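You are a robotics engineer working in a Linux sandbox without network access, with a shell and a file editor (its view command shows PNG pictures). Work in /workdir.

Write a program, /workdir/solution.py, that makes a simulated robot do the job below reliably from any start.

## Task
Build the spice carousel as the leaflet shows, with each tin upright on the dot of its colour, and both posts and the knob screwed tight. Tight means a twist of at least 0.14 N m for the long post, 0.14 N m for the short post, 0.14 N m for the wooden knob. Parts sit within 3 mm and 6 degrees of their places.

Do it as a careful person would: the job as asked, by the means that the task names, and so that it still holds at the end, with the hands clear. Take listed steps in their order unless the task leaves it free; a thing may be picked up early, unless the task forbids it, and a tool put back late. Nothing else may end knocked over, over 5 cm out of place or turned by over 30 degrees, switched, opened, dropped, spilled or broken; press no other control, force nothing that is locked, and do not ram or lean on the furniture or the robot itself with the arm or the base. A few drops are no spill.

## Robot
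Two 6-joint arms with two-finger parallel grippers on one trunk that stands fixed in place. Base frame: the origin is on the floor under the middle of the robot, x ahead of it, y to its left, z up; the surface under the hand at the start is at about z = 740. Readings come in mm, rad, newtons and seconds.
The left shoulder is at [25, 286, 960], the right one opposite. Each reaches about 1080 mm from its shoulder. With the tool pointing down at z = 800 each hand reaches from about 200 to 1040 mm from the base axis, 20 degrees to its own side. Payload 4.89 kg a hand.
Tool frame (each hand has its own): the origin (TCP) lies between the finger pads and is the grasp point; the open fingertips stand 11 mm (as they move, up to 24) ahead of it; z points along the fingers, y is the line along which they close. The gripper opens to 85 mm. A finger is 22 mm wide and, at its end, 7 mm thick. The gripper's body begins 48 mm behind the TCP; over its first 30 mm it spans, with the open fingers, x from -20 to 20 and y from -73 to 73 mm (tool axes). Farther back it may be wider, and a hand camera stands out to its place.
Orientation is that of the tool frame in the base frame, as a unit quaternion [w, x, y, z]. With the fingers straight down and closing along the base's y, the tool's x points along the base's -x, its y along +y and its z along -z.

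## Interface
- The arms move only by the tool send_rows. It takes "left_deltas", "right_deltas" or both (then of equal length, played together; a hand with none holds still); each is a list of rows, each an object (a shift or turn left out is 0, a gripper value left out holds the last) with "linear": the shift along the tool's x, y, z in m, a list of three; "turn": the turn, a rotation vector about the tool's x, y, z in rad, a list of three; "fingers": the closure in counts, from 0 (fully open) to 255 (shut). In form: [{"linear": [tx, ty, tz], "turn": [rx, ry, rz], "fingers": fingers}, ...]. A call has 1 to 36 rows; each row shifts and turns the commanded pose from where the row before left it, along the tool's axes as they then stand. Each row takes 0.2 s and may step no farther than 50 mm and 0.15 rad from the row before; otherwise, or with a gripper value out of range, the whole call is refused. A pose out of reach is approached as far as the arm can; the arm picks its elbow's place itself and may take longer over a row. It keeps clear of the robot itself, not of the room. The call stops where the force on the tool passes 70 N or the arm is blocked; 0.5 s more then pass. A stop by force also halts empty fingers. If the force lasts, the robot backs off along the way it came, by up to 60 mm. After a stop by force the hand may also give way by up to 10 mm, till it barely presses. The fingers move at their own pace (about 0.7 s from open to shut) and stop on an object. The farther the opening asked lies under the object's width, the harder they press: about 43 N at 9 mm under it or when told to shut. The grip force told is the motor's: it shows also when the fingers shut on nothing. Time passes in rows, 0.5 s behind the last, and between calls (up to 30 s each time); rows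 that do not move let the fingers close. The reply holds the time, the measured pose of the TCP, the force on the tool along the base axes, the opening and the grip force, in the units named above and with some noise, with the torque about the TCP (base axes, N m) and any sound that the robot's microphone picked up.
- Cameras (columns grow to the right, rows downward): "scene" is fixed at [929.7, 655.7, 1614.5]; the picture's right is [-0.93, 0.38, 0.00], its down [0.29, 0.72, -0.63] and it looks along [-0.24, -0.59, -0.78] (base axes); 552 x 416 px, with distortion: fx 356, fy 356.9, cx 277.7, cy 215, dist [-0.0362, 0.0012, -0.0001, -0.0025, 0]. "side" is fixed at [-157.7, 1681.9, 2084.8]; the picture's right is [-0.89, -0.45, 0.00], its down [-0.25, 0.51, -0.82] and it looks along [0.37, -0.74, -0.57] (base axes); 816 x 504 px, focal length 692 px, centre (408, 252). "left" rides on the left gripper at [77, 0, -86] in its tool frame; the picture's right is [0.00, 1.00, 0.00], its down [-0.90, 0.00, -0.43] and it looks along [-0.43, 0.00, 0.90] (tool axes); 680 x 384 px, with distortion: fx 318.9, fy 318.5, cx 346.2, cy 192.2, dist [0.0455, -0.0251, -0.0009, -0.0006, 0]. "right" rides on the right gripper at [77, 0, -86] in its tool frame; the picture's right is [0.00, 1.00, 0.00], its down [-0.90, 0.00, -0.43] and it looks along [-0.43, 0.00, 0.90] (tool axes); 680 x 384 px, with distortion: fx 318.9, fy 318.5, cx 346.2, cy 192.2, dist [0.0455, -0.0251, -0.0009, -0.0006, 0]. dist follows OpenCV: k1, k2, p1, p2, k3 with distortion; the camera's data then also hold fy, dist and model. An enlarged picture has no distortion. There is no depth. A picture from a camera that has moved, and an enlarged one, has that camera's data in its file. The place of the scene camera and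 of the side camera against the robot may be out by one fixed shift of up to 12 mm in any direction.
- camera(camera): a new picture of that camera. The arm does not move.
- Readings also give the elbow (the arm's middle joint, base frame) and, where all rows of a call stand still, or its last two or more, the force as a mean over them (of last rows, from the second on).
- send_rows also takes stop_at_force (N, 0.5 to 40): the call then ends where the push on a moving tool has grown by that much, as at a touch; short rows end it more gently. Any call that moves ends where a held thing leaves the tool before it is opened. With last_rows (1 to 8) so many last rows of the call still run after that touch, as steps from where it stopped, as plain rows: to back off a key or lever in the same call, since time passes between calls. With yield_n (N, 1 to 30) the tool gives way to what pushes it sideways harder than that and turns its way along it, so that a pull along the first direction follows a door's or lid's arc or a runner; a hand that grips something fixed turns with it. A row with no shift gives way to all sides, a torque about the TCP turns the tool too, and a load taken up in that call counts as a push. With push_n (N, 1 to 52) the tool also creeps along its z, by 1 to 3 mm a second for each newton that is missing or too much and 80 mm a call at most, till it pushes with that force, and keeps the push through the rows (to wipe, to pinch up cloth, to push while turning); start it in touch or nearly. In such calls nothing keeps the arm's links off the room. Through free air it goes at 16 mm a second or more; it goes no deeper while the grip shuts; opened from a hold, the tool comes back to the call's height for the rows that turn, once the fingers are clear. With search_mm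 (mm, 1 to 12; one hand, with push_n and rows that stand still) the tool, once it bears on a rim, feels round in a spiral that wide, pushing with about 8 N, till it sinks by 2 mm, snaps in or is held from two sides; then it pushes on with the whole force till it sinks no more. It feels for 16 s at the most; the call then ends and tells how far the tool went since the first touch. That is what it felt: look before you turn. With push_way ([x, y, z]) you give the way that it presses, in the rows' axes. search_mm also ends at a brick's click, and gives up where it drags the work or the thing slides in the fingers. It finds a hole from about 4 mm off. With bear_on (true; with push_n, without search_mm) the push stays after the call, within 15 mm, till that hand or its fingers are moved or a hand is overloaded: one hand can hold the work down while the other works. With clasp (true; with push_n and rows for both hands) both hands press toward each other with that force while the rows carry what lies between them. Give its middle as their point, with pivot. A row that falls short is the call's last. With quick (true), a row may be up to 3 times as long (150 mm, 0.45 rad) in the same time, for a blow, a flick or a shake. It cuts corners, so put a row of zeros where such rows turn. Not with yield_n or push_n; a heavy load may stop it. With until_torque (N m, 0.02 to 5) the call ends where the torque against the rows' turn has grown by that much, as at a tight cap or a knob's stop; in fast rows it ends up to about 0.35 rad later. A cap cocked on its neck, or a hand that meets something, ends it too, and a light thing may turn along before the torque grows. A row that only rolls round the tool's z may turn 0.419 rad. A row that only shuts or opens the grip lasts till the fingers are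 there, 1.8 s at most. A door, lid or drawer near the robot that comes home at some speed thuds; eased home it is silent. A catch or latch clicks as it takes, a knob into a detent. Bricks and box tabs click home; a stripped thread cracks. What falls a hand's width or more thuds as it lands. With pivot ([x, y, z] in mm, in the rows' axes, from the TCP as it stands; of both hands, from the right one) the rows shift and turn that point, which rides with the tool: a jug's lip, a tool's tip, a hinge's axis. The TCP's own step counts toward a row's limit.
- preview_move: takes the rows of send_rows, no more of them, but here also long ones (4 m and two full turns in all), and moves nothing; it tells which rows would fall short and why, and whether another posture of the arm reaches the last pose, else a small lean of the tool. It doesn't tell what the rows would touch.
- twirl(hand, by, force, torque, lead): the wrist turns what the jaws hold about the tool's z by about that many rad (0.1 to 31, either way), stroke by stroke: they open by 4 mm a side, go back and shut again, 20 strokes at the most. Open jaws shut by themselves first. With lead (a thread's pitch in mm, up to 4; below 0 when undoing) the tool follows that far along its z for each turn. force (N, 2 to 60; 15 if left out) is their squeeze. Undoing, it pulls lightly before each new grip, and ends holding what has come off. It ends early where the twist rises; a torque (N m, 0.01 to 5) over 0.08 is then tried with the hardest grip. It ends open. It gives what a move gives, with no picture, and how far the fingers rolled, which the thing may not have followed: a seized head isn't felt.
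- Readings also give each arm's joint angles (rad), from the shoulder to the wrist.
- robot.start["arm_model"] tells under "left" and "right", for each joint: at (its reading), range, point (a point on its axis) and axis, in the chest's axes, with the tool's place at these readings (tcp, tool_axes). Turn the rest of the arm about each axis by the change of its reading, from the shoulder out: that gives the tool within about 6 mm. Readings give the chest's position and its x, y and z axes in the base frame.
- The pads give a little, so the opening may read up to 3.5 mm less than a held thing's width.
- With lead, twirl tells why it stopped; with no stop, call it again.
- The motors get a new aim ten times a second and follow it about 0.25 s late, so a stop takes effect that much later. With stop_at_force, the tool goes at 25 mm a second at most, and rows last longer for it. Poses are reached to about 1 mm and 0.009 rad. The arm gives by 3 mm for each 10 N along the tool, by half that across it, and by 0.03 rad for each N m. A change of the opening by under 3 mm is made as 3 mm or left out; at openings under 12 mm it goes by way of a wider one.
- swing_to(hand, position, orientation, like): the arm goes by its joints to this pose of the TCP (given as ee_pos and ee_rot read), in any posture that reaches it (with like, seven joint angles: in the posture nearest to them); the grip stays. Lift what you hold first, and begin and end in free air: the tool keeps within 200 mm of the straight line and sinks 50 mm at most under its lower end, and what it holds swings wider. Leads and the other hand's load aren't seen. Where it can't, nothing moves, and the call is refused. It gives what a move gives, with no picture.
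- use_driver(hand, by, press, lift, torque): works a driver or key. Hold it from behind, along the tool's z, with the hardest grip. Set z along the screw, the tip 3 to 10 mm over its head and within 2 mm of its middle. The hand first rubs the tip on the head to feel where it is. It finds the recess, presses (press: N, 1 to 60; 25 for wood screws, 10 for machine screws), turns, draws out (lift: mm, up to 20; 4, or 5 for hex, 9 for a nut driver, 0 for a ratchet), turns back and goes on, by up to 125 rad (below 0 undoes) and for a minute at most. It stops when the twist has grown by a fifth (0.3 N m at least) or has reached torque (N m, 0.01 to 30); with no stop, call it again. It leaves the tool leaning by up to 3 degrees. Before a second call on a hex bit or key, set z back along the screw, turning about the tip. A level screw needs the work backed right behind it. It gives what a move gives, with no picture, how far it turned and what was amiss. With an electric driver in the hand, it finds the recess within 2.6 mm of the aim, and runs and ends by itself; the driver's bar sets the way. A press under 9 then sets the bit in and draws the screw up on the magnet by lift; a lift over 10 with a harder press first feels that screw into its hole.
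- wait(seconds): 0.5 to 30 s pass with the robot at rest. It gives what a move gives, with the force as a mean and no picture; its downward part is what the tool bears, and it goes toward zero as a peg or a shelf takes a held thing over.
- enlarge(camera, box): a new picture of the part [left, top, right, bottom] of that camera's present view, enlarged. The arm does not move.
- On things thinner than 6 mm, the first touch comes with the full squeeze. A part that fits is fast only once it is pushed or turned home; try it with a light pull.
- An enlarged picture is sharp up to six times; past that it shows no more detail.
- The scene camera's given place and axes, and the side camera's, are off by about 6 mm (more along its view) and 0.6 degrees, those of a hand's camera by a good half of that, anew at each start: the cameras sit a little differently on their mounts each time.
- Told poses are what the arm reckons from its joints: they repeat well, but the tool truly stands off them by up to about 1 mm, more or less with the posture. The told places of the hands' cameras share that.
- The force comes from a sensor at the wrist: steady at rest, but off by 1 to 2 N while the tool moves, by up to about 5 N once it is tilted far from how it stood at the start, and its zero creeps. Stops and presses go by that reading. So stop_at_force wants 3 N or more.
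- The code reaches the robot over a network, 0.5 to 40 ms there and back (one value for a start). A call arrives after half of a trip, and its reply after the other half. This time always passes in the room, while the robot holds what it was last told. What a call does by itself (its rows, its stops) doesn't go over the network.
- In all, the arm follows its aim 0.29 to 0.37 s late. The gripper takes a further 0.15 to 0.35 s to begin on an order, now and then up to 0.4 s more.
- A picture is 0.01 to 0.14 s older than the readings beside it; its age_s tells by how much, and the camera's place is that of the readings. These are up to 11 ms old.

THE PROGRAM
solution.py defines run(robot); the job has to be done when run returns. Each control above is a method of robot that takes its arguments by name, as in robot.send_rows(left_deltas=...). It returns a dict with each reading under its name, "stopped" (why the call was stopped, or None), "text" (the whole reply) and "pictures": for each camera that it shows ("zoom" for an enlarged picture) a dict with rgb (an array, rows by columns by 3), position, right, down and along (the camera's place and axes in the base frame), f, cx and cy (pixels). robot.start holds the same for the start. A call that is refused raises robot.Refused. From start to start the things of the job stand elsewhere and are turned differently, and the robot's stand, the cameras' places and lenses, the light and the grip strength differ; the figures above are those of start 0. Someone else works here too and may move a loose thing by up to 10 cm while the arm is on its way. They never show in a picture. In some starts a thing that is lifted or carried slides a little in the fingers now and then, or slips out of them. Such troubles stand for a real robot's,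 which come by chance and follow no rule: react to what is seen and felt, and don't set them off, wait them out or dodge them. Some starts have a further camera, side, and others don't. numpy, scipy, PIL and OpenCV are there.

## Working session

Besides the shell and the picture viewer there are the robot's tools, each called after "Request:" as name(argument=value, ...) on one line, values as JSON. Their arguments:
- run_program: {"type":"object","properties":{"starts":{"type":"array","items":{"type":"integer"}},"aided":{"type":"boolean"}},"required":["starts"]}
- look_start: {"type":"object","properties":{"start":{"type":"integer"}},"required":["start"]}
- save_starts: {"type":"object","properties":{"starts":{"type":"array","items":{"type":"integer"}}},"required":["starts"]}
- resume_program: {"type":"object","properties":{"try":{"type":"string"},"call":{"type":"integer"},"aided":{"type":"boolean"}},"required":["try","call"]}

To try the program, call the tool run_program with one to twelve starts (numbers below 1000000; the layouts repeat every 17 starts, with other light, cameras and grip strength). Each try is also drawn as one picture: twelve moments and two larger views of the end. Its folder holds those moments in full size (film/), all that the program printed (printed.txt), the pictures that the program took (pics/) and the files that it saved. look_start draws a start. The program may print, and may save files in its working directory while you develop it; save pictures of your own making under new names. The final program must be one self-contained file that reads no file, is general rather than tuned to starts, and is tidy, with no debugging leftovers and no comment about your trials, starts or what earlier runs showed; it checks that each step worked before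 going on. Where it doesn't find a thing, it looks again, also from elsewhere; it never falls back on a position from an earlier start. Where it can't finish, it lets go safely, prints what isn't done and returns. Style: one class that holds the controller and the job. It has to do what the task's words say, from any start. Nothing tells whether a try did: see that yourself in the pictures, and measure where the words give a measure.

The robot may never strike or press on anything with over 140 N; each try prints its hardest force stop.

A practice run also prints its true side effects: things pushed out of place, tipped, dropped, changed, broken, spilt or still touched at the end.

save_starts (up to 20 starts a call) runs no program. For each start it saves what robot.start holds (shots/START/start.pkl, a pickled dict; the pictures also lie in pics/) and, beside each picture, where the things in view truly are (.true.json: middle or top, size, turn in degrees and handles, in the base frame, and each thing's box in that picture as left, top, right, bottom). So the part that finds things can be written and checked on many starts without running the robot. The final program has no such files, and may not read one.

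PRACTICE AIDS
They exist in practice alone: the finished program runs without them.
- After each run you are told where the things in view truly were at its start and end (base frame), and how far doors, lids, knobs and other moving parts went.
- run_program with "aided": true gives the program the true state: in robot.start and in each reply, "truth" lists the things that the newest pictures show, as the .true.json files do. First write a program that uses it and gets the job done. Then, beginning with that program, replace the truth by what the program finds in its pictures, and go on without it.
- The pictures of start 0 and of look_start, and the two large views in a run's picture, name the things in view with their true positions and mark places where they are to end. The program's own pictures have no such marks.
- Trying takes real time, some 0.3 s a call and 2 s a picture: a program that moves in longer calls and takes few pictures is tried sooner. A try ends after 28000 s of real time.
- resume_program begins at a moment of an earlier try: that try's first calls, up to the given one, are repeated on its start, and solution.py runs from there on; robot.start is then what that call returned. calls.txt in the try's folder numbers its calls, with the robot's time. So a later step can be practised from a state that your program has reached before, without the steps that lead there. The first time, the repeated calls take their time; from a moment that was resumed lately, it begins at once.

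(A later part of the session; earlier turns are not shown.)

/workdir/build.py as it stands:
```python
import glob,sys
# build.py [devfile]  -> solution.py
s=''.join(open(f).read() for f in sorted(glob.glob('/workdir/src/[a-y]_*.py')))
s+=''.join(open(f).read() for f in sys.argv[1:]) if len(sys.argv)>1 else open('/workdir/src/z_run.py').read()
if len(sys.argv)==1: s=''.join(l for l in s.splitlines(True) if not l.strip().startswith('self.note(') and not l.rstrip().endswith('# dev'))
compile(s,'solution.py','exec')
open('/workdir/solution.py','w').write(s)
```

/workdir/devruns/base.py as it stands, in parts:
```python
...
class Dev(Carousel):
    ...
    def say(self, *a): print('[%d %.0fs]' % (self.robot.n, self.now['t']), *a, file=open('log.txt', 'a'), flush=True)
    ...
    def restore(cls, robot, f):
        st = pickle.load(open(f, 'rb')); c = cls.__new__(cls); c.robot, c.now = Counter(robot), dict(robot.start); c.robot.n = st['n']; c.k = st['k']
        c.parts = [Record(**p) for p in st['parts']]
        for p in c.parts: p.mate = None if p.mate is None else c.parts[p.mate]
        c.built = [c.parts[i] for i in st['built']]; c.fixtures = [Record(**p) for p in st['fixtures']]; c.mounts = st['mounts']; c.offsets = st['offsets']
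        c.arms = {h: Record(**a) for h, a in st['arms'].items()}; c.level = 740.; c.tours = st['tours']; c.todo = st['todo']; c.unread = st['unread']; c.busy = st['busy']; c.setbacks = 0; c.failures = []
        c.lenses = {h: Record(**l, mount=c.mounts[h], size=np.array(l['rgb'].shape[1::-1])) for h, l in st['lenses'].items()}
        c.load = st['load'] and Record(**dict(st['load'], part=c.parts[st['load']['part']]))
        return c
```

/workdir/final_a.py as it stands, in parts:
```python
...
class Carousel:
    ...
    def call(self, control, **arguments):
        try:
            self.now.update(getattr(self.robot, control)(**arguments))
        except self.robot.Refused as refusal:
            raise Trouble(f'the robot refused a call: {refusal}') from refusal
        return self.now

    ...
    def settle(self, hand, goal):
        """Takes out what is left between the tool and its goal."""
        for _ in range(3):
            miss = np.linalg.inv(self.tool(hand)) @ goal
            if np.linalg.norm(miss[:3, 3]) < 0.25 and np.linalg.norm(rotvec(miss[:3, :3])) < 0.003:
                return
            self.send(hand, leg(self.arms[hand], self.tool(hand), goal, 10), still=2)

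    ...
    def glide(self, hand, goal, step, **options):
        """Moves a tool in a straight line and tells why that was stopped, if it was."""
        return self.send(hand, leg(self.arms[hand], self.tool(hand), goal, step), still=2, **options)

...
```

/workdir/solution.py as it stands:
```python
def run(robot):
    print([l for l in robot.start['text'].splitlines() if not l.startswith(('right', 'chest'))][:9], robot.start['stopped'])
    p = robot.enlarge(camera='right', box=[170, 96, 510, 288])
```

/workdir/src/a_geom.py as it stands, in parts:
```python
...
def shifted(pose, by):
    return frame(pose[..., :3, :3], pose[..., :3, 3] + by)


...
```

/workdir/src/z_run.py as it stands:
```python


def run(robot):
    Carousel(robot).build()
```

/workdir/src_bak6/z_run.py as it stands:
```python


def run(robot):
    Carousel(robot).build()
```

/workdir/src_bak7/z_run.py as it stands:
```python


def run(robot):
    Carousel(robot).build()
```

Request:
resume_program(try="028_start188", call=571)

```text
start 188: the program ran to its end; ended at 1115 s after 1 calls; force stops 0; side effects: sc carrier1 is still touched; picture: runs/030_start188/film.png
truly, at the start (base frame, mm): carousel foot middle [769.0, 199.0, 775.0], turned -152.0 degrees; bearing ring middle [797.0, 389.0, 755.0], turned 85.0 degrees; red spice tin middle [495.0, -97.0, 775.0], turned -46.0 degrees; yellow spice tin middle [608.0, 31.0, 784.0], turned -90.0 degrees; green spice tin middle [756.0, 31.0, 784.0], turned -90.0 degrees; blue spice tin middle [470.0, -189.0, 775.0], turned 176.0 degrees; orange spice tin middle [756.0, -117.0, 784.0], turned -90.0 degrees; purple spice tin middle [756.0, -43.0, 784.0], turned -90.0 degrees; white spice tin middle [684.0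, -290.0, 762.0], turned -175.0 degrees; large carrier middle [786.0, 578.0, 762.0], turned -90.0 degrees; bearing ring middle [507.0, 534.0, 746.0], turned -169.0 degrees; pink spice tin middle [682.0, -117.0, 784.0], turned -90.0 degrees; teal spice tin middle [689.0, 43.0, 784.0], turned 100.0 degrees; brown spice tin middle [500.0, -15.0, 775.0], turned 24.0 degrees; grey spice tin middle [682.0, -43.0, 784.0], turned -90.0 degrees; beige spice tin middle [756.0, -191.0, 784.0], turned -90.0 degrees
truly, at the end (base frame, mm): carousel foot middle [769.0, 199.0, 775.0], turned -152.0 degrees; red spice tin middle [714.0, 254.0, 811.0], turned -1.0 degrees; yellow spice tin middle [699.0, 175.0, 809.0], turned -80.0 degrees; green spice tin middle [745.0, 129.0, 809.0], turned -45.0 degrees; blue spice tin middle [809.0, 137.0, 809.0], turned 133.0 degrees; orange spice tin middle [844.0, 190.0, 809.0], turned -83.0 degrees; purple spice tin middle [823.0, 252.0, 809.0], turned -39.0 degrees; white spice tin middle [776.0, 283.0, 812.0], turned -35.0 degrees; large carrier middle [769.0, 199.0, 783.0], turned -123.0 degrees; bearing ring middle [770.0, 199.0, 886.0], turned 156.0 degrees; pink spice tin middle [682.0, -117.0, 784.0], turned -90.0 degrees; teal spice tin middle [689.0, 43.0, 784.0], turned 100.0 degrees; brown spice tin middle [500.0, -15.0, 775.0], turned 24.0 degrees; grey spice tin middle [682.0, -43.0, 784.0], turned -90.0 degrees; beige spice tin middle [756.0, -191.0, 784.0], turned -90.0 degrees; small carrier middle [770.0, 199.0, 905.0], turned -99.0 degrees
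['t: 1114.8', 'left_ee_pos: [776.4, 198.2, 933.2]', 'left_ee_rot: [-0.134, 0.078, 0.988, 0.011]', 'left_ft_force: [1.2, -0.8, -0.1]', 'left_torque: [0.06, 0.27, -0.01]', 'left_width: 30.0', 'left_grip_force: 43.6', 'left_joint angles: [0.124, 0.843, 0.0, 0.855, 1.429, 1.581, -0.031]', 'left_elbow: [373.8, 374.0, 1242.9]'] stopped in row 15 (left hand): the force on the tool changed by as much as was asked; the commanded pose now lies on the row's line, as far along as the tool got
```

```bash
cd /workdir; f=$(ls shots/1/pics/*scene*.true.json | head -1); python -c "
import json;d=json.load(open('$f'));print(type(d), (d if isinstance(d,list) else list(d.items()))[:1])" | cut -c1-400; sed -i "s/c.todo = st\['todo'\]/c.todo = st.get('todo')/" devruns/base.py
cat > devruns/r5.py <<'EOF'
def tins(c):
    r = c.robot.enlarge(camera='right', box=[170, 96, 510, 288])
    return {t['name']: np.array([*t['middle'], t['turn']]) for t in r['truth'] if 'tin' in t['name'] and abs(t['middle'][2] - 810) < 12}
def kick(a, b):
    d = [np.abs(a[k] - b[k]) for k in a if k in b]
    return 'kick %.1fmm %.0fdeg n%d' % (max(x[:3].max() for x in d), max(min(x[3], 360 - x[3]) for x in d), len(d))
def run(robot):
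    c = Dev.restore(robot, '/workdir/runs/024_start137/state_11.pkl'); h = 'left'
    c.now = dict(c.call('wait', seconds=0.5)); c.offsets[h] = np.eye(4)
    T0 = c.tool(h); seat = shifted(T0, (933.0 - T0[2, 3]) * Z); c.say(T0[:3, 3])
    before = tins(c)
    for off in [(0, 0), (0, 0), (.7, 0), (-.7, 0), (0, .7), (0, -.7), (1.4, 0), (-1.4, 0), (0, 1.4), (0, -1.4), (1, 1), (1, -1), (-1, 1), (-1, -1), (0, 0)]:
        tool = shifted(seat, [*off, 0])
        c.settle(h, shifted(tool, 45 * Z))
        w = lambda: np.array([*c.call('wait', seconds=1.0)[h + '_mean force'], *c.now[h + '_torque']])
        zero = w()
        c.glide(h, shifted(tool, -9 * Z), 1.5, stop_at_force=5)
        f = w() - zero; now = tins(c)
        c.say(off, (c.tool(h) - tool)[:3, 3], f, kick(before, now)); before = now
        up = c.glide(h, shifted(tool, 45 * Z), 2, stop_at_force=10)
        now = tins(c); c.say('      up', bool(up), kick(before, now)); before = now
EOF
python build.py devruns/base.py devruns/r5.py
```

```text
<class 'dict'> [('time_s', 0.0)]
```

```bash
cd /workdir && ls && cat devruns/r5.py && wc -l src/* && python build.py && cmp solution.py final_a.py && echo same
```

```text
_all.py
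alltruth.txt
build.py
c_detect_old.txt
crops.py
dev.py
devruns
dims.py
dump.py
e1.py
e2.py
e3.py
e4.py
ed.py
final_a.py
lib0.py
lint.py
m1.png
m2.png
m_beige.png
m_grey.png
m_red.png
mont.py
offs.py
pics
runs
shots
solution.py
src
src_bak6
src_bak7
start0
summ.sh
sv
t1.py
t10.py
t11.py
t12.py
t13.py
t14.py
t15.py
t16.py
t17.py
t18.py
t19.py
t2.py
t20.py
t21.py
t22.py
t23.py
t24.py
t25.py
t26.py
t27.py
t28.py
t29.py
t3.py
t30.py
t31.py
t32.py
t33.py
t4.py
t5.py
t6.py
t7.py
t8.py
t9.py
def tins(c):
    r = c.robot.enlarge(camera='right', box=[170, 96, 510, 288])
    return {t['name']: np.array([*t['middle'], t['turn']]) for t in r['truth'] if 'tin' in t['name'] and abs(t['middle'][2] - 810) < 12}
def kick(a, b):
    d = [np.abs(a[k] - b[k]) for k in a if k in b]
    return 'kick %.1fmm %.0fdeg n%d' % (max(x[:3].max() for x in d), max(min(x[3], 360 - x[3]) for x in d), len(d))
def run(robot):
    c = Dev.restore(robot, '/workdir/runs/024_start137/state_11.pkl'); h = 'left'
    c.now = dict(c.call('wait', seconds=0.5)); c.offsets[h] = np.eye(4)
    T0 = c.tool(h); seat = shifted(T0, (933.0 - T0[2, 3]) * Z); c.say(T0[:3, 3])
    before = tins(c)
    for off in [(0, 0), (0, 0), (.7, 0), (-.7, 0), (0, .7), (0, -.7), (1.4, 0), (-1.4, 0), (0, 1.4), (0, -1.4), (1, 1), (1, -1), (-1, 1), (-1, -1), (0, 0)]:
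        tool = shifted(seat, [*off, 0])
        c.settle(h, shifted(tool, 45 * Z))
        w = lambda: np.array([*c.call('wait', seconds=1.0)[h + '_mean force'], *c.now[h + '_torque']])
        zero = w()
        c.glide(h, shifted(tool, -9 * Z), 1.5, stop_at_force=5)
        f = w() - zero; now = tins(c)
        c.say(off, (c.tool(h) - tool)[:3, 3], f, kick(before, now)); before = now
        up = c.glide(h, shifted(tool, 45 * Z), 2, stop_at_force=10)
        now = tins(c); c.say('      up', bool(up), kick(before, now)); before = now
  310 src/a_geom.py
  229 src/b_vision.py
  263 src/c_detect.py
  149 src/d_arm.py
  160 src/m_move.py
  288 src/n_see.py
   96 src/o_plan.py
  314 src/p_job.py
    4 src/z_run.py
 1813 total
same
```

```bash
cd /workdir && ls shots/1/pics && python -c "
import json,glob
f=sorted(glob.glob('shots/1/pics/*scene*.true.json'))[0]
d=json.load(open(f));print(d.keys())
for k,v in d.items():
    print(k, str(v)[:900])
"
```

```text
000_left.json
000_left.png
000_left.true.json
000_right.json
000_right.png
000_right.true.json
000_scene.json
000_scene.png
000_scene.true.json
000_side.json
000_side.png
000_side.true.json
dict_keys(['time_s', 'things'])
time_s 0.0
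things [{'name': 'carousel foot', 'centre': [769.0, 199.0, 775.0], 'size': [160.0, 160.0, 69.0], 'yaw': -152.0, 'tilt': 0, 'foot_top_z': [740.0, 809.0], 'box': [236, 188, 284, 220]}, {'name': 'bearing ring', 'centre': [797.0, 389.0, 755.0], 'size': [44.0, 44.0, 12.0], 'yaw': 85.0, 'tilt': 0, 'foot_top_z': [749.0, 761.0], 'box': [212, 223, 225, 235]}, {'name': 'red spice tin', 'centre': [495.0, -97.0, 775.0], 'size': [44.0, 44.0, 70.0], 'yaw': -46.0, 'tilt': 0, 'foot_top_z': [740.0, 810.0], 'box': [367, 169, 380, 192]}, {'name': 'yellow spice tin', 'centre': [608.0, 31.0, 784.0], 'size': [44.0, 44.0, 70.0], 'yaw': -90.0, 'tilt': 0, 'foot_top_z': [749.0, 819.0], 'box': [320, 174, 334, 198]}, {'name': 'green spice tin', 'centre': [756.0, 31.0, 784.0], 'size': [44.0, 44.0, 70.0], 'yaw': -90.0, 'tilt': 0, 'foot_top_z': [749.0, 819.0], 'box': [284, 161, 297, 185]}, {'name': 'blue spice tin', 'centre'
```

```bash
cd /workdir && cat src/a_geom.py src/d_arm.py
```

```text
"""Builds the spice carousel: finds the parts with the hand cameras, sets them upright, fits and screws them."""
from contextlib import suppress
from functools import lru_cache
from itertools import permutations, product
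from types import SimpleNamespace as Record

import cv2
import numpy as np
from scipy.optimize import linear_sum_assignment
from scipy.spatial.transform import Rotation

# Raised where a step does not work out, with the reason and any parts that have to be looked for anew.
Trouble = RuntimeError

# Lengths are in mm and angles in rad. A part's frame lies in the middle of its underside, z pointing to its top.
X, Y, Z = np.eye(3)
DOWN = np.diag([-1.0, 1.0, -1.0])

# drums: (from z, to z, radius) of the cylinders that make up a part; rims: (radius, z) of its visible circles.
SHAPES = {
    'tin': Record(drums=[(0, 7, 21.9), (7, 56, 21.5), (56, 70, 21.9)], rims=[(21.9, 69.5), (21.9, 2.2)]),
    'ring': Record(drums=[(0, 12, 22)], rims=[(21.9, 11.7), (21.9, 0.4), (6.4, 10.5), (6.4, 1.5)]),
    'foot': Record(drums=[(0, 12, 80), (12, 18, 66), (18, 57, 6), (57, 69, 3.9)], rims=[(80, 12), (3.2, 69)]),
    'long post': Record(drums=[(0, 80, 12), (80, 119, 6), (119, 131, 3.9)],
                        rims=[(11.7, 0.3), (4.6, 0), (12, 15), (11.9, 79.8), (3.2, 131)]),
    'short post': Record(drums=[(0, 60, 12), (60, 72, 3.9)],
                         rims=[(11.7, 0.3), (4.6, 0), (12, 15), (11.9, 59.6), (3.2, 71.5)]),
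    'knob': Record(drums=[(0, 15, 12), (15, 33, 18.6)], rims=[(11.6, 0.2), (4.6, 0), (18.3, 15.3), (18.2, 32.7)]),
    'large carrier': Record(drums=[(0, 4, 103.2), (4, 26, 15)], rims=[(103.2, 3.4), (15, 25.3), (6.35, 26)],
                            pitch=75.2, colours=('white', 'red', 'yellow', 'green', 'blue', 'orange', 'purple')),
    'small carrier': Record(drums=[(0, 4, 83.2), (4, 26, 15)], rims=[(83.2, 3.4), (15, 25.3), (6.35, 26)],
                            pitch=55.2, colours=('beige', 'pink', 'teal', 'brown', 'grey')),
    'carrier board': Record(drums=[], rims=[], size=(328, 338)),
    'tin board': Record(drums=[], rims=[], size=(298, 298)),
    'fingers': Record(drums=[], rims=[], size=(22, 85)),
    'table edge': Record(drums=[], rims=[], size=(0, 600)),
    'leaflet': Record(drums=[], rims=[], size=(306, 422)),
}
# The tins' colours against the table's.
TINTS = {
    'white': (1.0, 1.04, 1.12), 'red': (0.84, 0.31, 0.33), 'yellow': (1.03, 0.9, 0.29), 'green': (0.31, 0.6, 0.37),
    'blue': (0.3, 0.47, 0.88), 'orange': (0.99, 0.56, 0.25), 'purple': (0.48, 0.34, 0.73), 'beige': (0.9, 0.84, 0.74),
    'pink': (1.01, 0.67, 0.85), 'teal': (0.25, 0.62, 0.7), 'brown': (0.55, 0.43, 0.36), 'grey': (0.63, 0.66, 0.75),
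}
# What there is, in the order in which it is looked for.
STOCK = {'large carrier': 1, 'small carrier': 1, 'foot': 1, 'tin': 12, 'ring': 2,
         'long post': 1, 'knob': 1, 'short post': 1}
# The leaflet's steps: the part, its mate (whose axis it shares or whose dot it stands on) and its height above that.
STEPS = [
    ('ring', 'foot', 18),
    ('large carrier', 'foot', 30),
    ('long post', 'large carrier', 29.4),
    *((colour, 'large carrier', 4) for colour in ('white', 'purple', 'orange', 'blue', 'green', 'yellow', 'red')),
    ('ring', 'large carrier', 109.7),
    ('small carrier', 'large carrier', 121.7),
    ('short post', 'small carrier', 27.8),
    *((colour, 'small carrier', 4) for colour in ('beige', 'grey', 'brown', 'teal', 'pink')),
    ('knob', 'small carrier', 87.5),
]
# How a part is held: its width, the heights on its axis that the fingers may aim at, how far their tips may go past
# that, how far they may lean against the axis as it is fitted, and how far above its seat it first meets something.
HOLDS = {
    'tin': Record(width=43.8, heights=(55, 45, 35), bites=(13, 8), lean=30, entry=17),
    'ring': Record(width=44, heights=(6,), bites=(3.5, 1), lean=15, entry=51),
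    'large carrier': Record(width=30, heights=(18,), bites=(9, 5), lean=15, entry=39),
    'small carrier': Record(width=30, heights=(18,), bites=(2, 0, -2), lean=15, entry=39),
    'long post': Record(width=24, heights=(72, 55), bites=(8, 3), lean=0, entry=12),
    'short post': Record(width=24, heights=(45, 35), bites=(10, 6, 3, 0), lean=0, entry=12),
    'knob': Record(width=37.2, heights=(24,), bites=(8, 4, 0), lean=0, entry=12),
}
# The screwed parts and the turns that take them home.
SCREWED = {'long post': 3, 'short post': 3, 'knob': 6}
# The thread's pitch, the twist (N m) to tighten to, and the least steady twist that counts as tight.
THREAD = Record(pitch=1.25, aim=0.2, least=0.165)
# The parts that may lie on their side.
ROLLING = ('tin', 'long post', 'short post', 'knob')
# A carrier's pocket: the heights of its floor and rim, and the radii of its wall and its dot.
POCKET = Record(floor=4.0, top=20.5, inner=23.5, outer=26.6, dot=18.9)
BOARD_HEIGHT = 9.0
# The pegs on the tin board, in its frame.
PEGS = [(119, aside, BOARD_HEIGHT) for aside in (-100, 0, 100)]
# The way in which the leaflet leans, and how far the wall stands behind its top.
LEAFLET_SLOPE = np.array([0.5, 0.0, 0.866])
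WALL_GAP = 36.0
# How far a thing that stands flat on the table may be off, along and about the axes.
FLAT = (9, 9, 0.1, 1e-4, 1e-4, 0.03)
HANDS = ('right', 'left')
# How far under a part's width the fingers are sent, and how far the wrist may roll either way.
SQUEEZE = 11
ROLL_LIMIT = 2.9
# Views of a board's surroundings: the target (ahead of its middle and inward), azimuth, zenith angle and distance.
TOUR = [(-200, -130, 0, 12, 390), (30, -140, 0, 15, 390), (-40, -60, -75, 28, 340),
        (130, 0, 0, 28, 370), (0, 40, 75, 28, 340), (40, 130, 0, 15, 390),
        (110, 280, 10, 30, 400), (-110, 280, 40, 22, 380), (-200, 100, 0, 12, 390)]


# Geometry

def without(parts, *skipped):
    return [part for part in parts if all(part is not other for other in skipped)]


def unit(v):
    return v / np.maximum(np.linalg.norm(v, axis=-1, keepdims=True), 1e-9)


def turn(vector):
    return Rotation.from_rotvec(vector).as_matrix()


def rotvec(matrix):
    return Rotation.from_matrix(matrix).as_rotvec()


def swing(a, b):
    """The shortest rotation that takes direction a to direction b."""
    normal = np.cross(a, b)
    if np.linalg.norm(normal) < 1e-9:
        normal = np.cross(a, X if abs(a[0]) < 0.9 else Y)
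    return turn(unit(normal) * angle(a, b))


def angle(a, b):
    return np.arctan2(np.linalg.norm(np.cross(a, b), axis=-1), np.sum(a * b, axis=-1))


def bearing(v):
    return np.arctan2(v[1], v[0])


def frame(rot, pos):
    """4 x 4 poses from rotations and positions; both may be stacks."""
    rot, pos = np.asarray(rot, float), np.asarray(pos, float)
    pose = np.zeros(np.broadcast_shapes(rot.shape[:-2], pos.shape[:-1]) + (4, 4))
    pose[..., :3, :3], pose[..., :3, 3], pose[..., 3, 3] = rot, pos, 1
    return pose


def shifted(pose, by):
    return frame(pose[..., :3, :3], pose[..., :3, 3] + by)


def apply(pose, points):
    return np.asarray(points, float) @ np.swapaxes(pose[..., :3, :3], -1, -2) + (
        pose[..., None, :3, 3] if np.ndim(points) > 1 else pose[..., :3, 3])


# The parts' shapes

def length(kind):
    return max((drum[1] for drum in SHAPES[kind].drums), default=0.0)


def girth(kind):
    return max(drum[2] for drum in SHAPES[kind].drums)


def thread_length(kind):
    return THREAD.pitch * SCREWED.get(kind, 0)


def is_round(kind):
    return kind in ROLLING + ('ring', 'foot')


def middle(part):
    return part.pose[:3, 3] + part.pose[:3, 2] * length(part.kind) / 2


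def pockets(kind):
    """The middles of a carrier's dots in its own frame."""
    shape = SHAPES[kind]
    count = len(getattr(shape, 'colours', ()))
    return np.array([[shape.pitch * np.cos(a), shape.pitch * np.sin(a), POCKET.floor]
                     for a in np.arange(count) * 2 * np.pi / max(count, 1)]).reshape(-1, 3)


def drums(parts):
    """The cylinders of these parts as rows of base, axis, length and radius."""
    rows = []
    for part in parts:
        base, axis = part.pose[:3, 3], part.pose[:3, 2]
        rows += [[*(base + low * axis), *axis, high - low, radius] for low, high, radius in SHAPES[part.kind].drums]
        rows += [[*at, *axis, POCKET.top - POCKET.floor, POCKET.outer] for at in apply(part.pose, pockets(part.kind))]
    return np.array(rows, float).reshape(-1, 8)


def drums_hide(rows, points, eye, slack=0.6):
    """Which points lie behind one of the cylinders, seen from the eye."""
    start, ray = points[:, None] - rows[:, :3], (eye - points)[:, None]
    along, rise = np.sum(start * rows[:, 3:6], -1), np.sum(ray * rows[:, 3:6], -1) + 1e-9
    a = np.sum(ray * ray, -1) - rise ** 2 + 1e-9
    b = np.sum(start * ray, -1) - along * rise
    root = np.sqrt(np.maximum(b * b - a * (np.sum(start * start, -1) - along ** 2 - (rows[:, 7] - slack) ** 2), 0))
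    ends = (slack - along) / rise, (rows[:, 6] - slack - along) / rise
    enter = np.maximum(np.maximum((-b - root) / a, np.minimum(*ends)), 0)
    leave = np.minimum(np.minimum((-b + root) / a, np.maximum(*ends)), 1)
    return np.any(leave > enter, axis=1)


def box_hides(pose, low, high, points, eye):
    """Which points lie behind a box that spans low to high in the given frame."""
    start, end = apply(np.linalg.inv(pose), points), apply(np.linalg.inv(pose), eye)
    ends = (low - start) / (end - start + 1e-9), (high - start) / (end - start + 1e-9)
    return np.minimum(np.maximum(*ends).min(1), 1) > np.maximum(np.minimum(*ends).max(1), 0)


def fingertip(width):
    """How far the fingertips stand ahead of the TCP at this opening."""
    return np.sqrt(57.5 ** 2 - (width / 2 - 5.7) ** 2) - 33


def finger_boxes(width):
    """Boxes (low, high) in the tool frame round the fingers and their links."""
    tip, half = fingertip(width), width / 2
    boxes = []
    for side in (-1, 1):
        for reach, thick, near, far in ((12.5, 14, -1.5, 38), (16, 36, 36, 110)):
            ys = sorted((side * (half - 0.5), side * (half + thick)))
            boxes.append((np.array([-reach, ys[0], tip - far]), np.array([reach, ys[1], tip - near])))
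    return boxes


def circle(centre, radius, count):
    a = (np.arange(count) + 0.5) * 2 * np.pi / count
    out = np.stack([np.cos(a), np.sin(a), 0 * a], 1)
    return centre + radius * out, out[:, [1, 0, 2]] * [-1, 1, 0]


def line(start, end, step):
    start, end = np.asarray(start, float), np.asarray(end, float)
    count = max(int(np.linalg.norm(end - start) / step), 1)
    return start + (np.arange(count)[:, None] + 0.5) / count * (end - start), np.tile(unit(end - start), (count, 1))


def straight_edges(kind, step, eye=Z):
    """The straight edges of a thing as points and tangents; of a board, those that bound it as seen from the eye."""
    if not hasattr(SHAPES[kind], 'size'):
        return []
    deep, wide = SHAPES[kind].size
    if kind == 'table edge':
        return [line(-wide / 2 * Y, wide / 2 * Y, step)]
    if kind == 'fingers':
        x, tip = deep / 2, fingertip(wide)
        chains = [[(x, y * 1.14, tip), (x, y, tip), (-x, y, tip), (-x, y, tip - 30)] for y in (-wide / 2, wide / 2)]
        return [line(chain[i], chain[i + 1], 1.5) for chain in chains for i in range(3)]
    if kind == 'leaflet':
        rungs = np.outer((4, 11.5, 99, 187.5, 275, deep), LEAFLET_SLOPE)
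        rails = np.outer((-wide / 2, -202, -101, 0, 101, 202, wide / 2), Y)
        return ([line(at - 202 * Y, at + 202 * Y, step) for at in rungs]
                + [line(at, at + 275 * LEAFLET_SLOPE, step) for at in rails])
    sides = [(sign * out, half) for out, half in permutations((deep / 2 * X, wide / 2 * Y)) for sign in (1, -1)]
    sides = [(out + BOARD_HEIGHT * Z * (eye @ out < out @ out), half) for out, half in sides]
    return [line(out - half, out + half, step) for out, half in sides]


def outline(part, eye):
    """Points and tangents of a part's edges as seen from the eye, with the points at which to test their view."""
    shape, near = SHAPES[part.kind], apply(np.linalg.inv(part.pose), eye)
    pieces = [circle(z * Z, radius, int(np.clip(2 * radius, 10, 60))) for radius, z in shape.rims]
    pieces += straight_edges(part.kind, 12, near)
    away, toward = np.hypot(*near[:2]), unit(near * [1, 1, 0])
    for low, high, radius in shape.drums:
        if away > 1.5 * radius and (high - low) * away / np.linalg.norm(near) > 3:
            for side in (-1, 1):
                out = radius / away * toward + side * np.sqrt(1 - (radius / away) ** 2) * np.cross(Z, toward)
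                pieces.append(line(radius * out + low * Z, radius * out + high * Z, 3))
    pieces = [(points, tangents, points) for points, tangents in pieces]
    if part.kind == 'ring':
        for index, lift in ((2, 1.5), (3, -1.5)):
            pieces[index] = (*pieces[index][:2], pieces[index][0] + lift * Z)
    for centre in pockets(part.kind):
        points, tangents = circle(centre, POCKET.dot, 32)
        mouth = points + (near - points) * (POCKET.top - POCKET.floor) / (near[2] - POCKET.floor)
        seen = np.linalg.norm((mouth - centre)[:, :2], axis=1) < POCKET.inner - 1.5
        pieces.append((points[seen], tangents[seen], mouth[seen]))
    points, tangents, probes = (np.concatenate(column) for column in zip(*pieces))
    return apply(part.pose, points), tangents @ part.pose[:3, :3].T, apply(part.pose, probes)


def drum_distance(rows, points):
    """The distance of each point from each cylinder, below zero inside it."""
    along = points @ rows[:, 3:6].T - np.sum(rows[:, :3] * rows[:, 3:6], 1)
    square = np.sum(points * points, -1)[..., None] - 2 * points @ rows[:, :3].T + np.sum(rows[:, :3] ** 2, 1)
    radial = np.sqrt(np.maximum(square - along ** 2, 0)) - rows[:, 7]
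    axial = np.maximum(-along, along - rows[:, 6])
    return np.hypot(np.maximum(radial, 0), np.maximum(axial, 0)) + np.minimum(np.maximum(radial, axial), 0)


def spheres(part):
    """Spheres (rows of middle and radius) in a part's own frame that trace its surface."""
    rows = []
    for low, high, radius in SHAPES[part.kind].drums:
        ball = min(radius, (high - low) / 2, 6)
        for z in np.linspace(low + ball, high - ball, int((high - low) / 12) + 1):
            ring = circle(z * Z, radius - ball, int(np.clip((radius - ball) / 1.5, 1, 36)))[0]
            rows.append(np.column_stack([ring, np.full(len(ring), ball)]))
    rows += [[[*(at + 8 * Z), 8]] for centre in pockets(part.kind) for at in circle(centre, POCKET.outer - 8, 6)[0]]
    return np.concatenate(rows)


def overlap(a, b):
    """How deep two parts reach into one another."""
    if np.linalg.norm(middle(a) - middle(b)) > sum(girth(p.kind) + length(p.kind) / 2 for p in (a, b)):
        return -np.inf
    depths = []
    for one, other in ((a, b), (b, a)):
        balls = spheres(one)
        depths.append(np.max(balls[:, 3:] - drum_distance(drums([other]), apply(one.pose, balls[:, :3]))))
    return max(depths)


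# The arms, the hands and their room

def arm_geometry(model, chest):
    """Link lengths and offsets of an arm from its joint axes."""
    point, across, along = np.array(model['point']), np.array(model['axis'][1]), np.array(model['tool_axes'])[2]
    hand = (np.array(model['tcp']) - point[5]) @ along
    wrist = np.array(model['tcp']) - hand * along
    upper, fore, knuckle = (np.linalg.norm(np.cross(link, across))
                            for link in (point[3] - point[1], point[4] - point[3], wrist - point[4]))
    return Record(base=point[0] + chest, hand=hand, side=(wrist - point[0]) @ across,
                  upper=upper, fore=fore, knuckle=knuckle)


def wrist_axes(arm, position, along):
    """The wrist's middle, the common axis of the arm's bending joints and the axis of the last but one joint."""
    wrist = position - arm.hand * along
    offset = wrist - arm.base
    radius = np.maximum(np.hypot(offset[..., 0], offset[..., 1]), abs(arm.side) + 1)
    heading = np.arctan2(offset[..., 1], offset[..., 0]) - np.arcsin(arm.side / radius)
    across = np.stack([-np.sin(heading), np.cos(heading), 0 * heading], -1)
    return wrist, across, unit(np.cross(along, across))


def posture(arm, tools):
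    """For tool poses: the reach left, the margin (about in mm) to any limit, the wrist's roll, points on the links."""
    x, along = tools[..., :3, 0], tools[..., :3, 2]
    wrist, across, outward = wrist_axes(arm, tools[..., :3, 3], along)
    knuckle = wrist - arm.knuckle * outward
    tip = knuckle - arm.side * across
    span = np.linalg.norm(tip - arm.base, axis=-1, keepdims=True)
    stride = (arm.upper ** 2 - arm.fore ** 2 + span ** 2) / (2 * span)
    ahead = (tip - arm.base) / span
    elbow = arm.base + stride * ahead + np.sqrt(np.maximum(arm.upper ** 2 - stride ** 2, 0)) * np.cross(ahead, across)
    roll = np.arctan2(np.sum(np.cross(x, outward) * along, -1), -np.sum(outward * x, -1))
    joints = np.stack([wrist, knuckle, tip]) - arm.base
    trunk = joints[..., 0] - 70 - np.clip(-20 - joints[..., 2], 0, 60) * 3
    other_arm = np.linalg.norm(joints[..., :2] - [40, -1.7 * arm.base[1]], axis=-1) - 265
    limits = [arm.upper + arm.fore - 10 - span[..., 0], np.sum(joints[2] * np.cross(across, Z), -1) - 140,
              100 * (ROLL_LIMIT - np.abs(roll)), 300 * (0.9 - np.abs(np.sum(along * across, -1))), *trunk, *other_arm]
    links = [wrist, knuckle, tip] + [tip + share * (elbow - tip) for share in (0.18, 0.36, 0.54, 0.75, 1.0)]
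    return Record(reach=limits[0], spare=np.min(limits, 0), roll=roll, links=np.stack(links, -2))


def tool_pose(arm, position, along, roll):
    """Tool poses from their positions, their pointing directions and the wrist's roll."""
    outward = wrist_axes(arm, position, along)[2]
    roll = np.asarray(roll)[..., None]
    x = -outward * np.cos(roll) - np.cross(along, outward) * np.sin(roll)
    return frame(np.stack([x, np.cross(along, x), along + 0 * x], -1), position)


def leg(arm, start, end, step):
    """Poses from start to end in a straight line that begins and ends gently and keeps the wrist within its range."""
    rolls = posture(arm, np.array([start, end])).roll
    bend = rotvec(swing(start[:3, 2], end[:3, 2]))
    shift = end[:3, 3] - start[:3, 3]
    size = max(np.linalg.norm(shift) / step, (abs(rolls[1] - rolls[0]) + np.linalg.norm(bend)) / 0.11)
    for _ in range(6):
        ramp = np.arange(int(size) + 3) + 1
        pace = np.minimum(np.minimum(ramp, ramp[::-1]), 3) if size > 1.5 else np.ones(int(size) + 1)
        share = np.append(0, np.cumsum(pace) / pace.sum())
        poses = tool_pose(arm, start[:3, 3] + share[:, None] * shift,
                          turn(share[:, None] * bend) @ start[:3, 2], rolls[0] + share * (rolls[1] - rolls[0]))
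        sharpest = np.linalg.norm(rotvec(np.swapaxes(poses[:-1, :3, :3], 1, 2) @ poses[1:, :3, :3]), axis=1).max()
        if sharpest < 0.135:
            break
        size = (size + 1) * min(sharpest / 0.12, 1.5)
    return poses[1:]


def hand_spheres(width, tip):
    """Spheres (rows of middle and radius) in the tool frame that trace the fingers, the gripper and its camera."""
    rows = []
    for side in (-1, 1):
        for back, thick in ((0, 7), (4, 9.5), (9, 11.5), (16, 12.5), (26, 13), (37, 14)):
            rows += [(x, side * (width / 2 + y), tip - back, 0)
                     for x in np.linspace(-11, 11, 5 if back < 10 else 3) for y in (0, thick)]
        outer = 60 + width * 0.15
        for y, z in ((width / 2 + 9, tip - 48), (width / 2 + 23, tip - 56), ((width / 2 + 13 + outer) / 2, tip - 74),
                     (outer - 9, -78), (width / 4 + 12, -52), (36, -85)):
            rows += [(x, side * y, z, 10) for x in (-8, 8)]
    rows += [(x, y, -58, 10) for x in (-9, 9) for y in (-12, 0, 12)] + [(0, 0, -85, 24)]
    rows += [(20 * np.cos(a), 20 * np.sin(a), -120, 20) for a in np.arange(8) * np.pi / 4]
    rows += [(0, 0, z, 42) for z in (-150, -190)]
    rows += [(-46, y, z, 14) for y in (-9, 9) for z in (-102, -124)]
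    rows += [(85, y, -105, 22) for y in (-8, 8)] + [(55, 0, -125, 12)]
    return np.array(rows, float)


def box_distance(points, low, high):
    out = np.maximum(low - points, points - high)
    return np.linalg.norm(np.maximum(out, 0), axis=-1) + np.minimum(out.max(-1), 0)


def ground_distance(fixtures, level, points):
    """The distance of points from the table and the boards."""
    distance = points[..., 2] - level
    for board in fixtures:
        if 'board' in board.kind:
            half = np.array([*SHAPES[board.kind].size, 2 * BOARD_HEIGHT]) / 2
            distance = np.minimum(distance, box_distance(apply(np.linalg.inv(board.pose), points), -half, half))
    return distance


def thing_distance(fixtures, rows, points):
    """The distance of points from cylinders, from the pegs, from the leaflet and from the wall behind it."""
    distance = np.full(points.shape[:-1], 80.0)
    for fixture in fixtures:
        if fixture.kind == 'tin board':
            rows = np.vstack([rows] + [[*at, *Z, 13, 3.5] for at in apply(fixture.pose, PEGS)])
        if fixture.kind == 'leaflet':
            local, (slope, wide) = apply(np.linalg.inv(fixture.pose), points), SHAPES['leaflet'].size
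            top = slope * LEAFLET_SLOPE
            outside = [local @ np.cross(LEAFLET_SLOPE, Y), np.abs(local[..., 1]) - wide / 2, local[..., 2] - top[2]]
            distance = np.minimum(distance, np.minimum(np.max(outside, 0), top[0] + WALL_GAP - local[..., 0]) - 2)
    flat = points.reshape(-1, 3)
    reach = rows[:, 6:7] + rows[:, 7:] + 80
    rows = rows[np.all((rows[:, :3] > flat.min(0) - reach) & (rows[:, :3] < flat.max(0) + reach), axis=1)]
    if len(rows):
        distance = np.minimum(distance, drum_distance(rows, points).min(-1))
    return distance


@lru_cache(None)
def grips(kind):
    """The ways of holding a part, as tool poses in its frame, the best first: across its axis, or by its two ends."""
    hold, options = HOLDS[kind], []
    leans = (0, 15, 30, 45, 60, 72, 90, 120, 135) if kind in ROLLING else (0, 15)
    for lean, (i, height), (j, bite) in product(leans, enumerate(hold.heights), enumerate(hold.bites)):
        for sign in (1, -1) if lean else (1,):
            rot = turn(np.radians(sign * lean) * Y) @ DOWN
            if lean > 30 or i == 0:
                pose = frame(rot, height * Z + (bite - fingertip(hold.width)) * rot[:, 2])
                cost = min(lean, 45) / 30 + 0.4 * abs(i - (lean > 30)) + 0.5 * j
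                options.append(Record(pose=pose, width=hold.width, lean=lean, cost=cost))
    if kind in ROLLING and length(kind) < 75:
        for side, bite in product((1, -1), (7, 4)):
            rot = np.column_stack([side * Y, side * Z, X])
            pose = frame(rot, length(kind) / 2 * Z + (bite - fingertip(length(kind))) * X)
            options.append(Record(pose=pose, width=length(kind), lean=90, cost=5 - bite / 4))
    return sorted(options, key=lambda grip: grip.cost)


def lying(kind, yaw):
    """The pose of a part that lies with its middle over the origin and its top toward an azimuth."""
    rot = turn(yaw * Z) @ turn((np.pi / 2 - (0.4 if kind == 'knob' else 0)) * Y)
    return frame(rot, -length(kind) / 2 * rot[:, 2])
```

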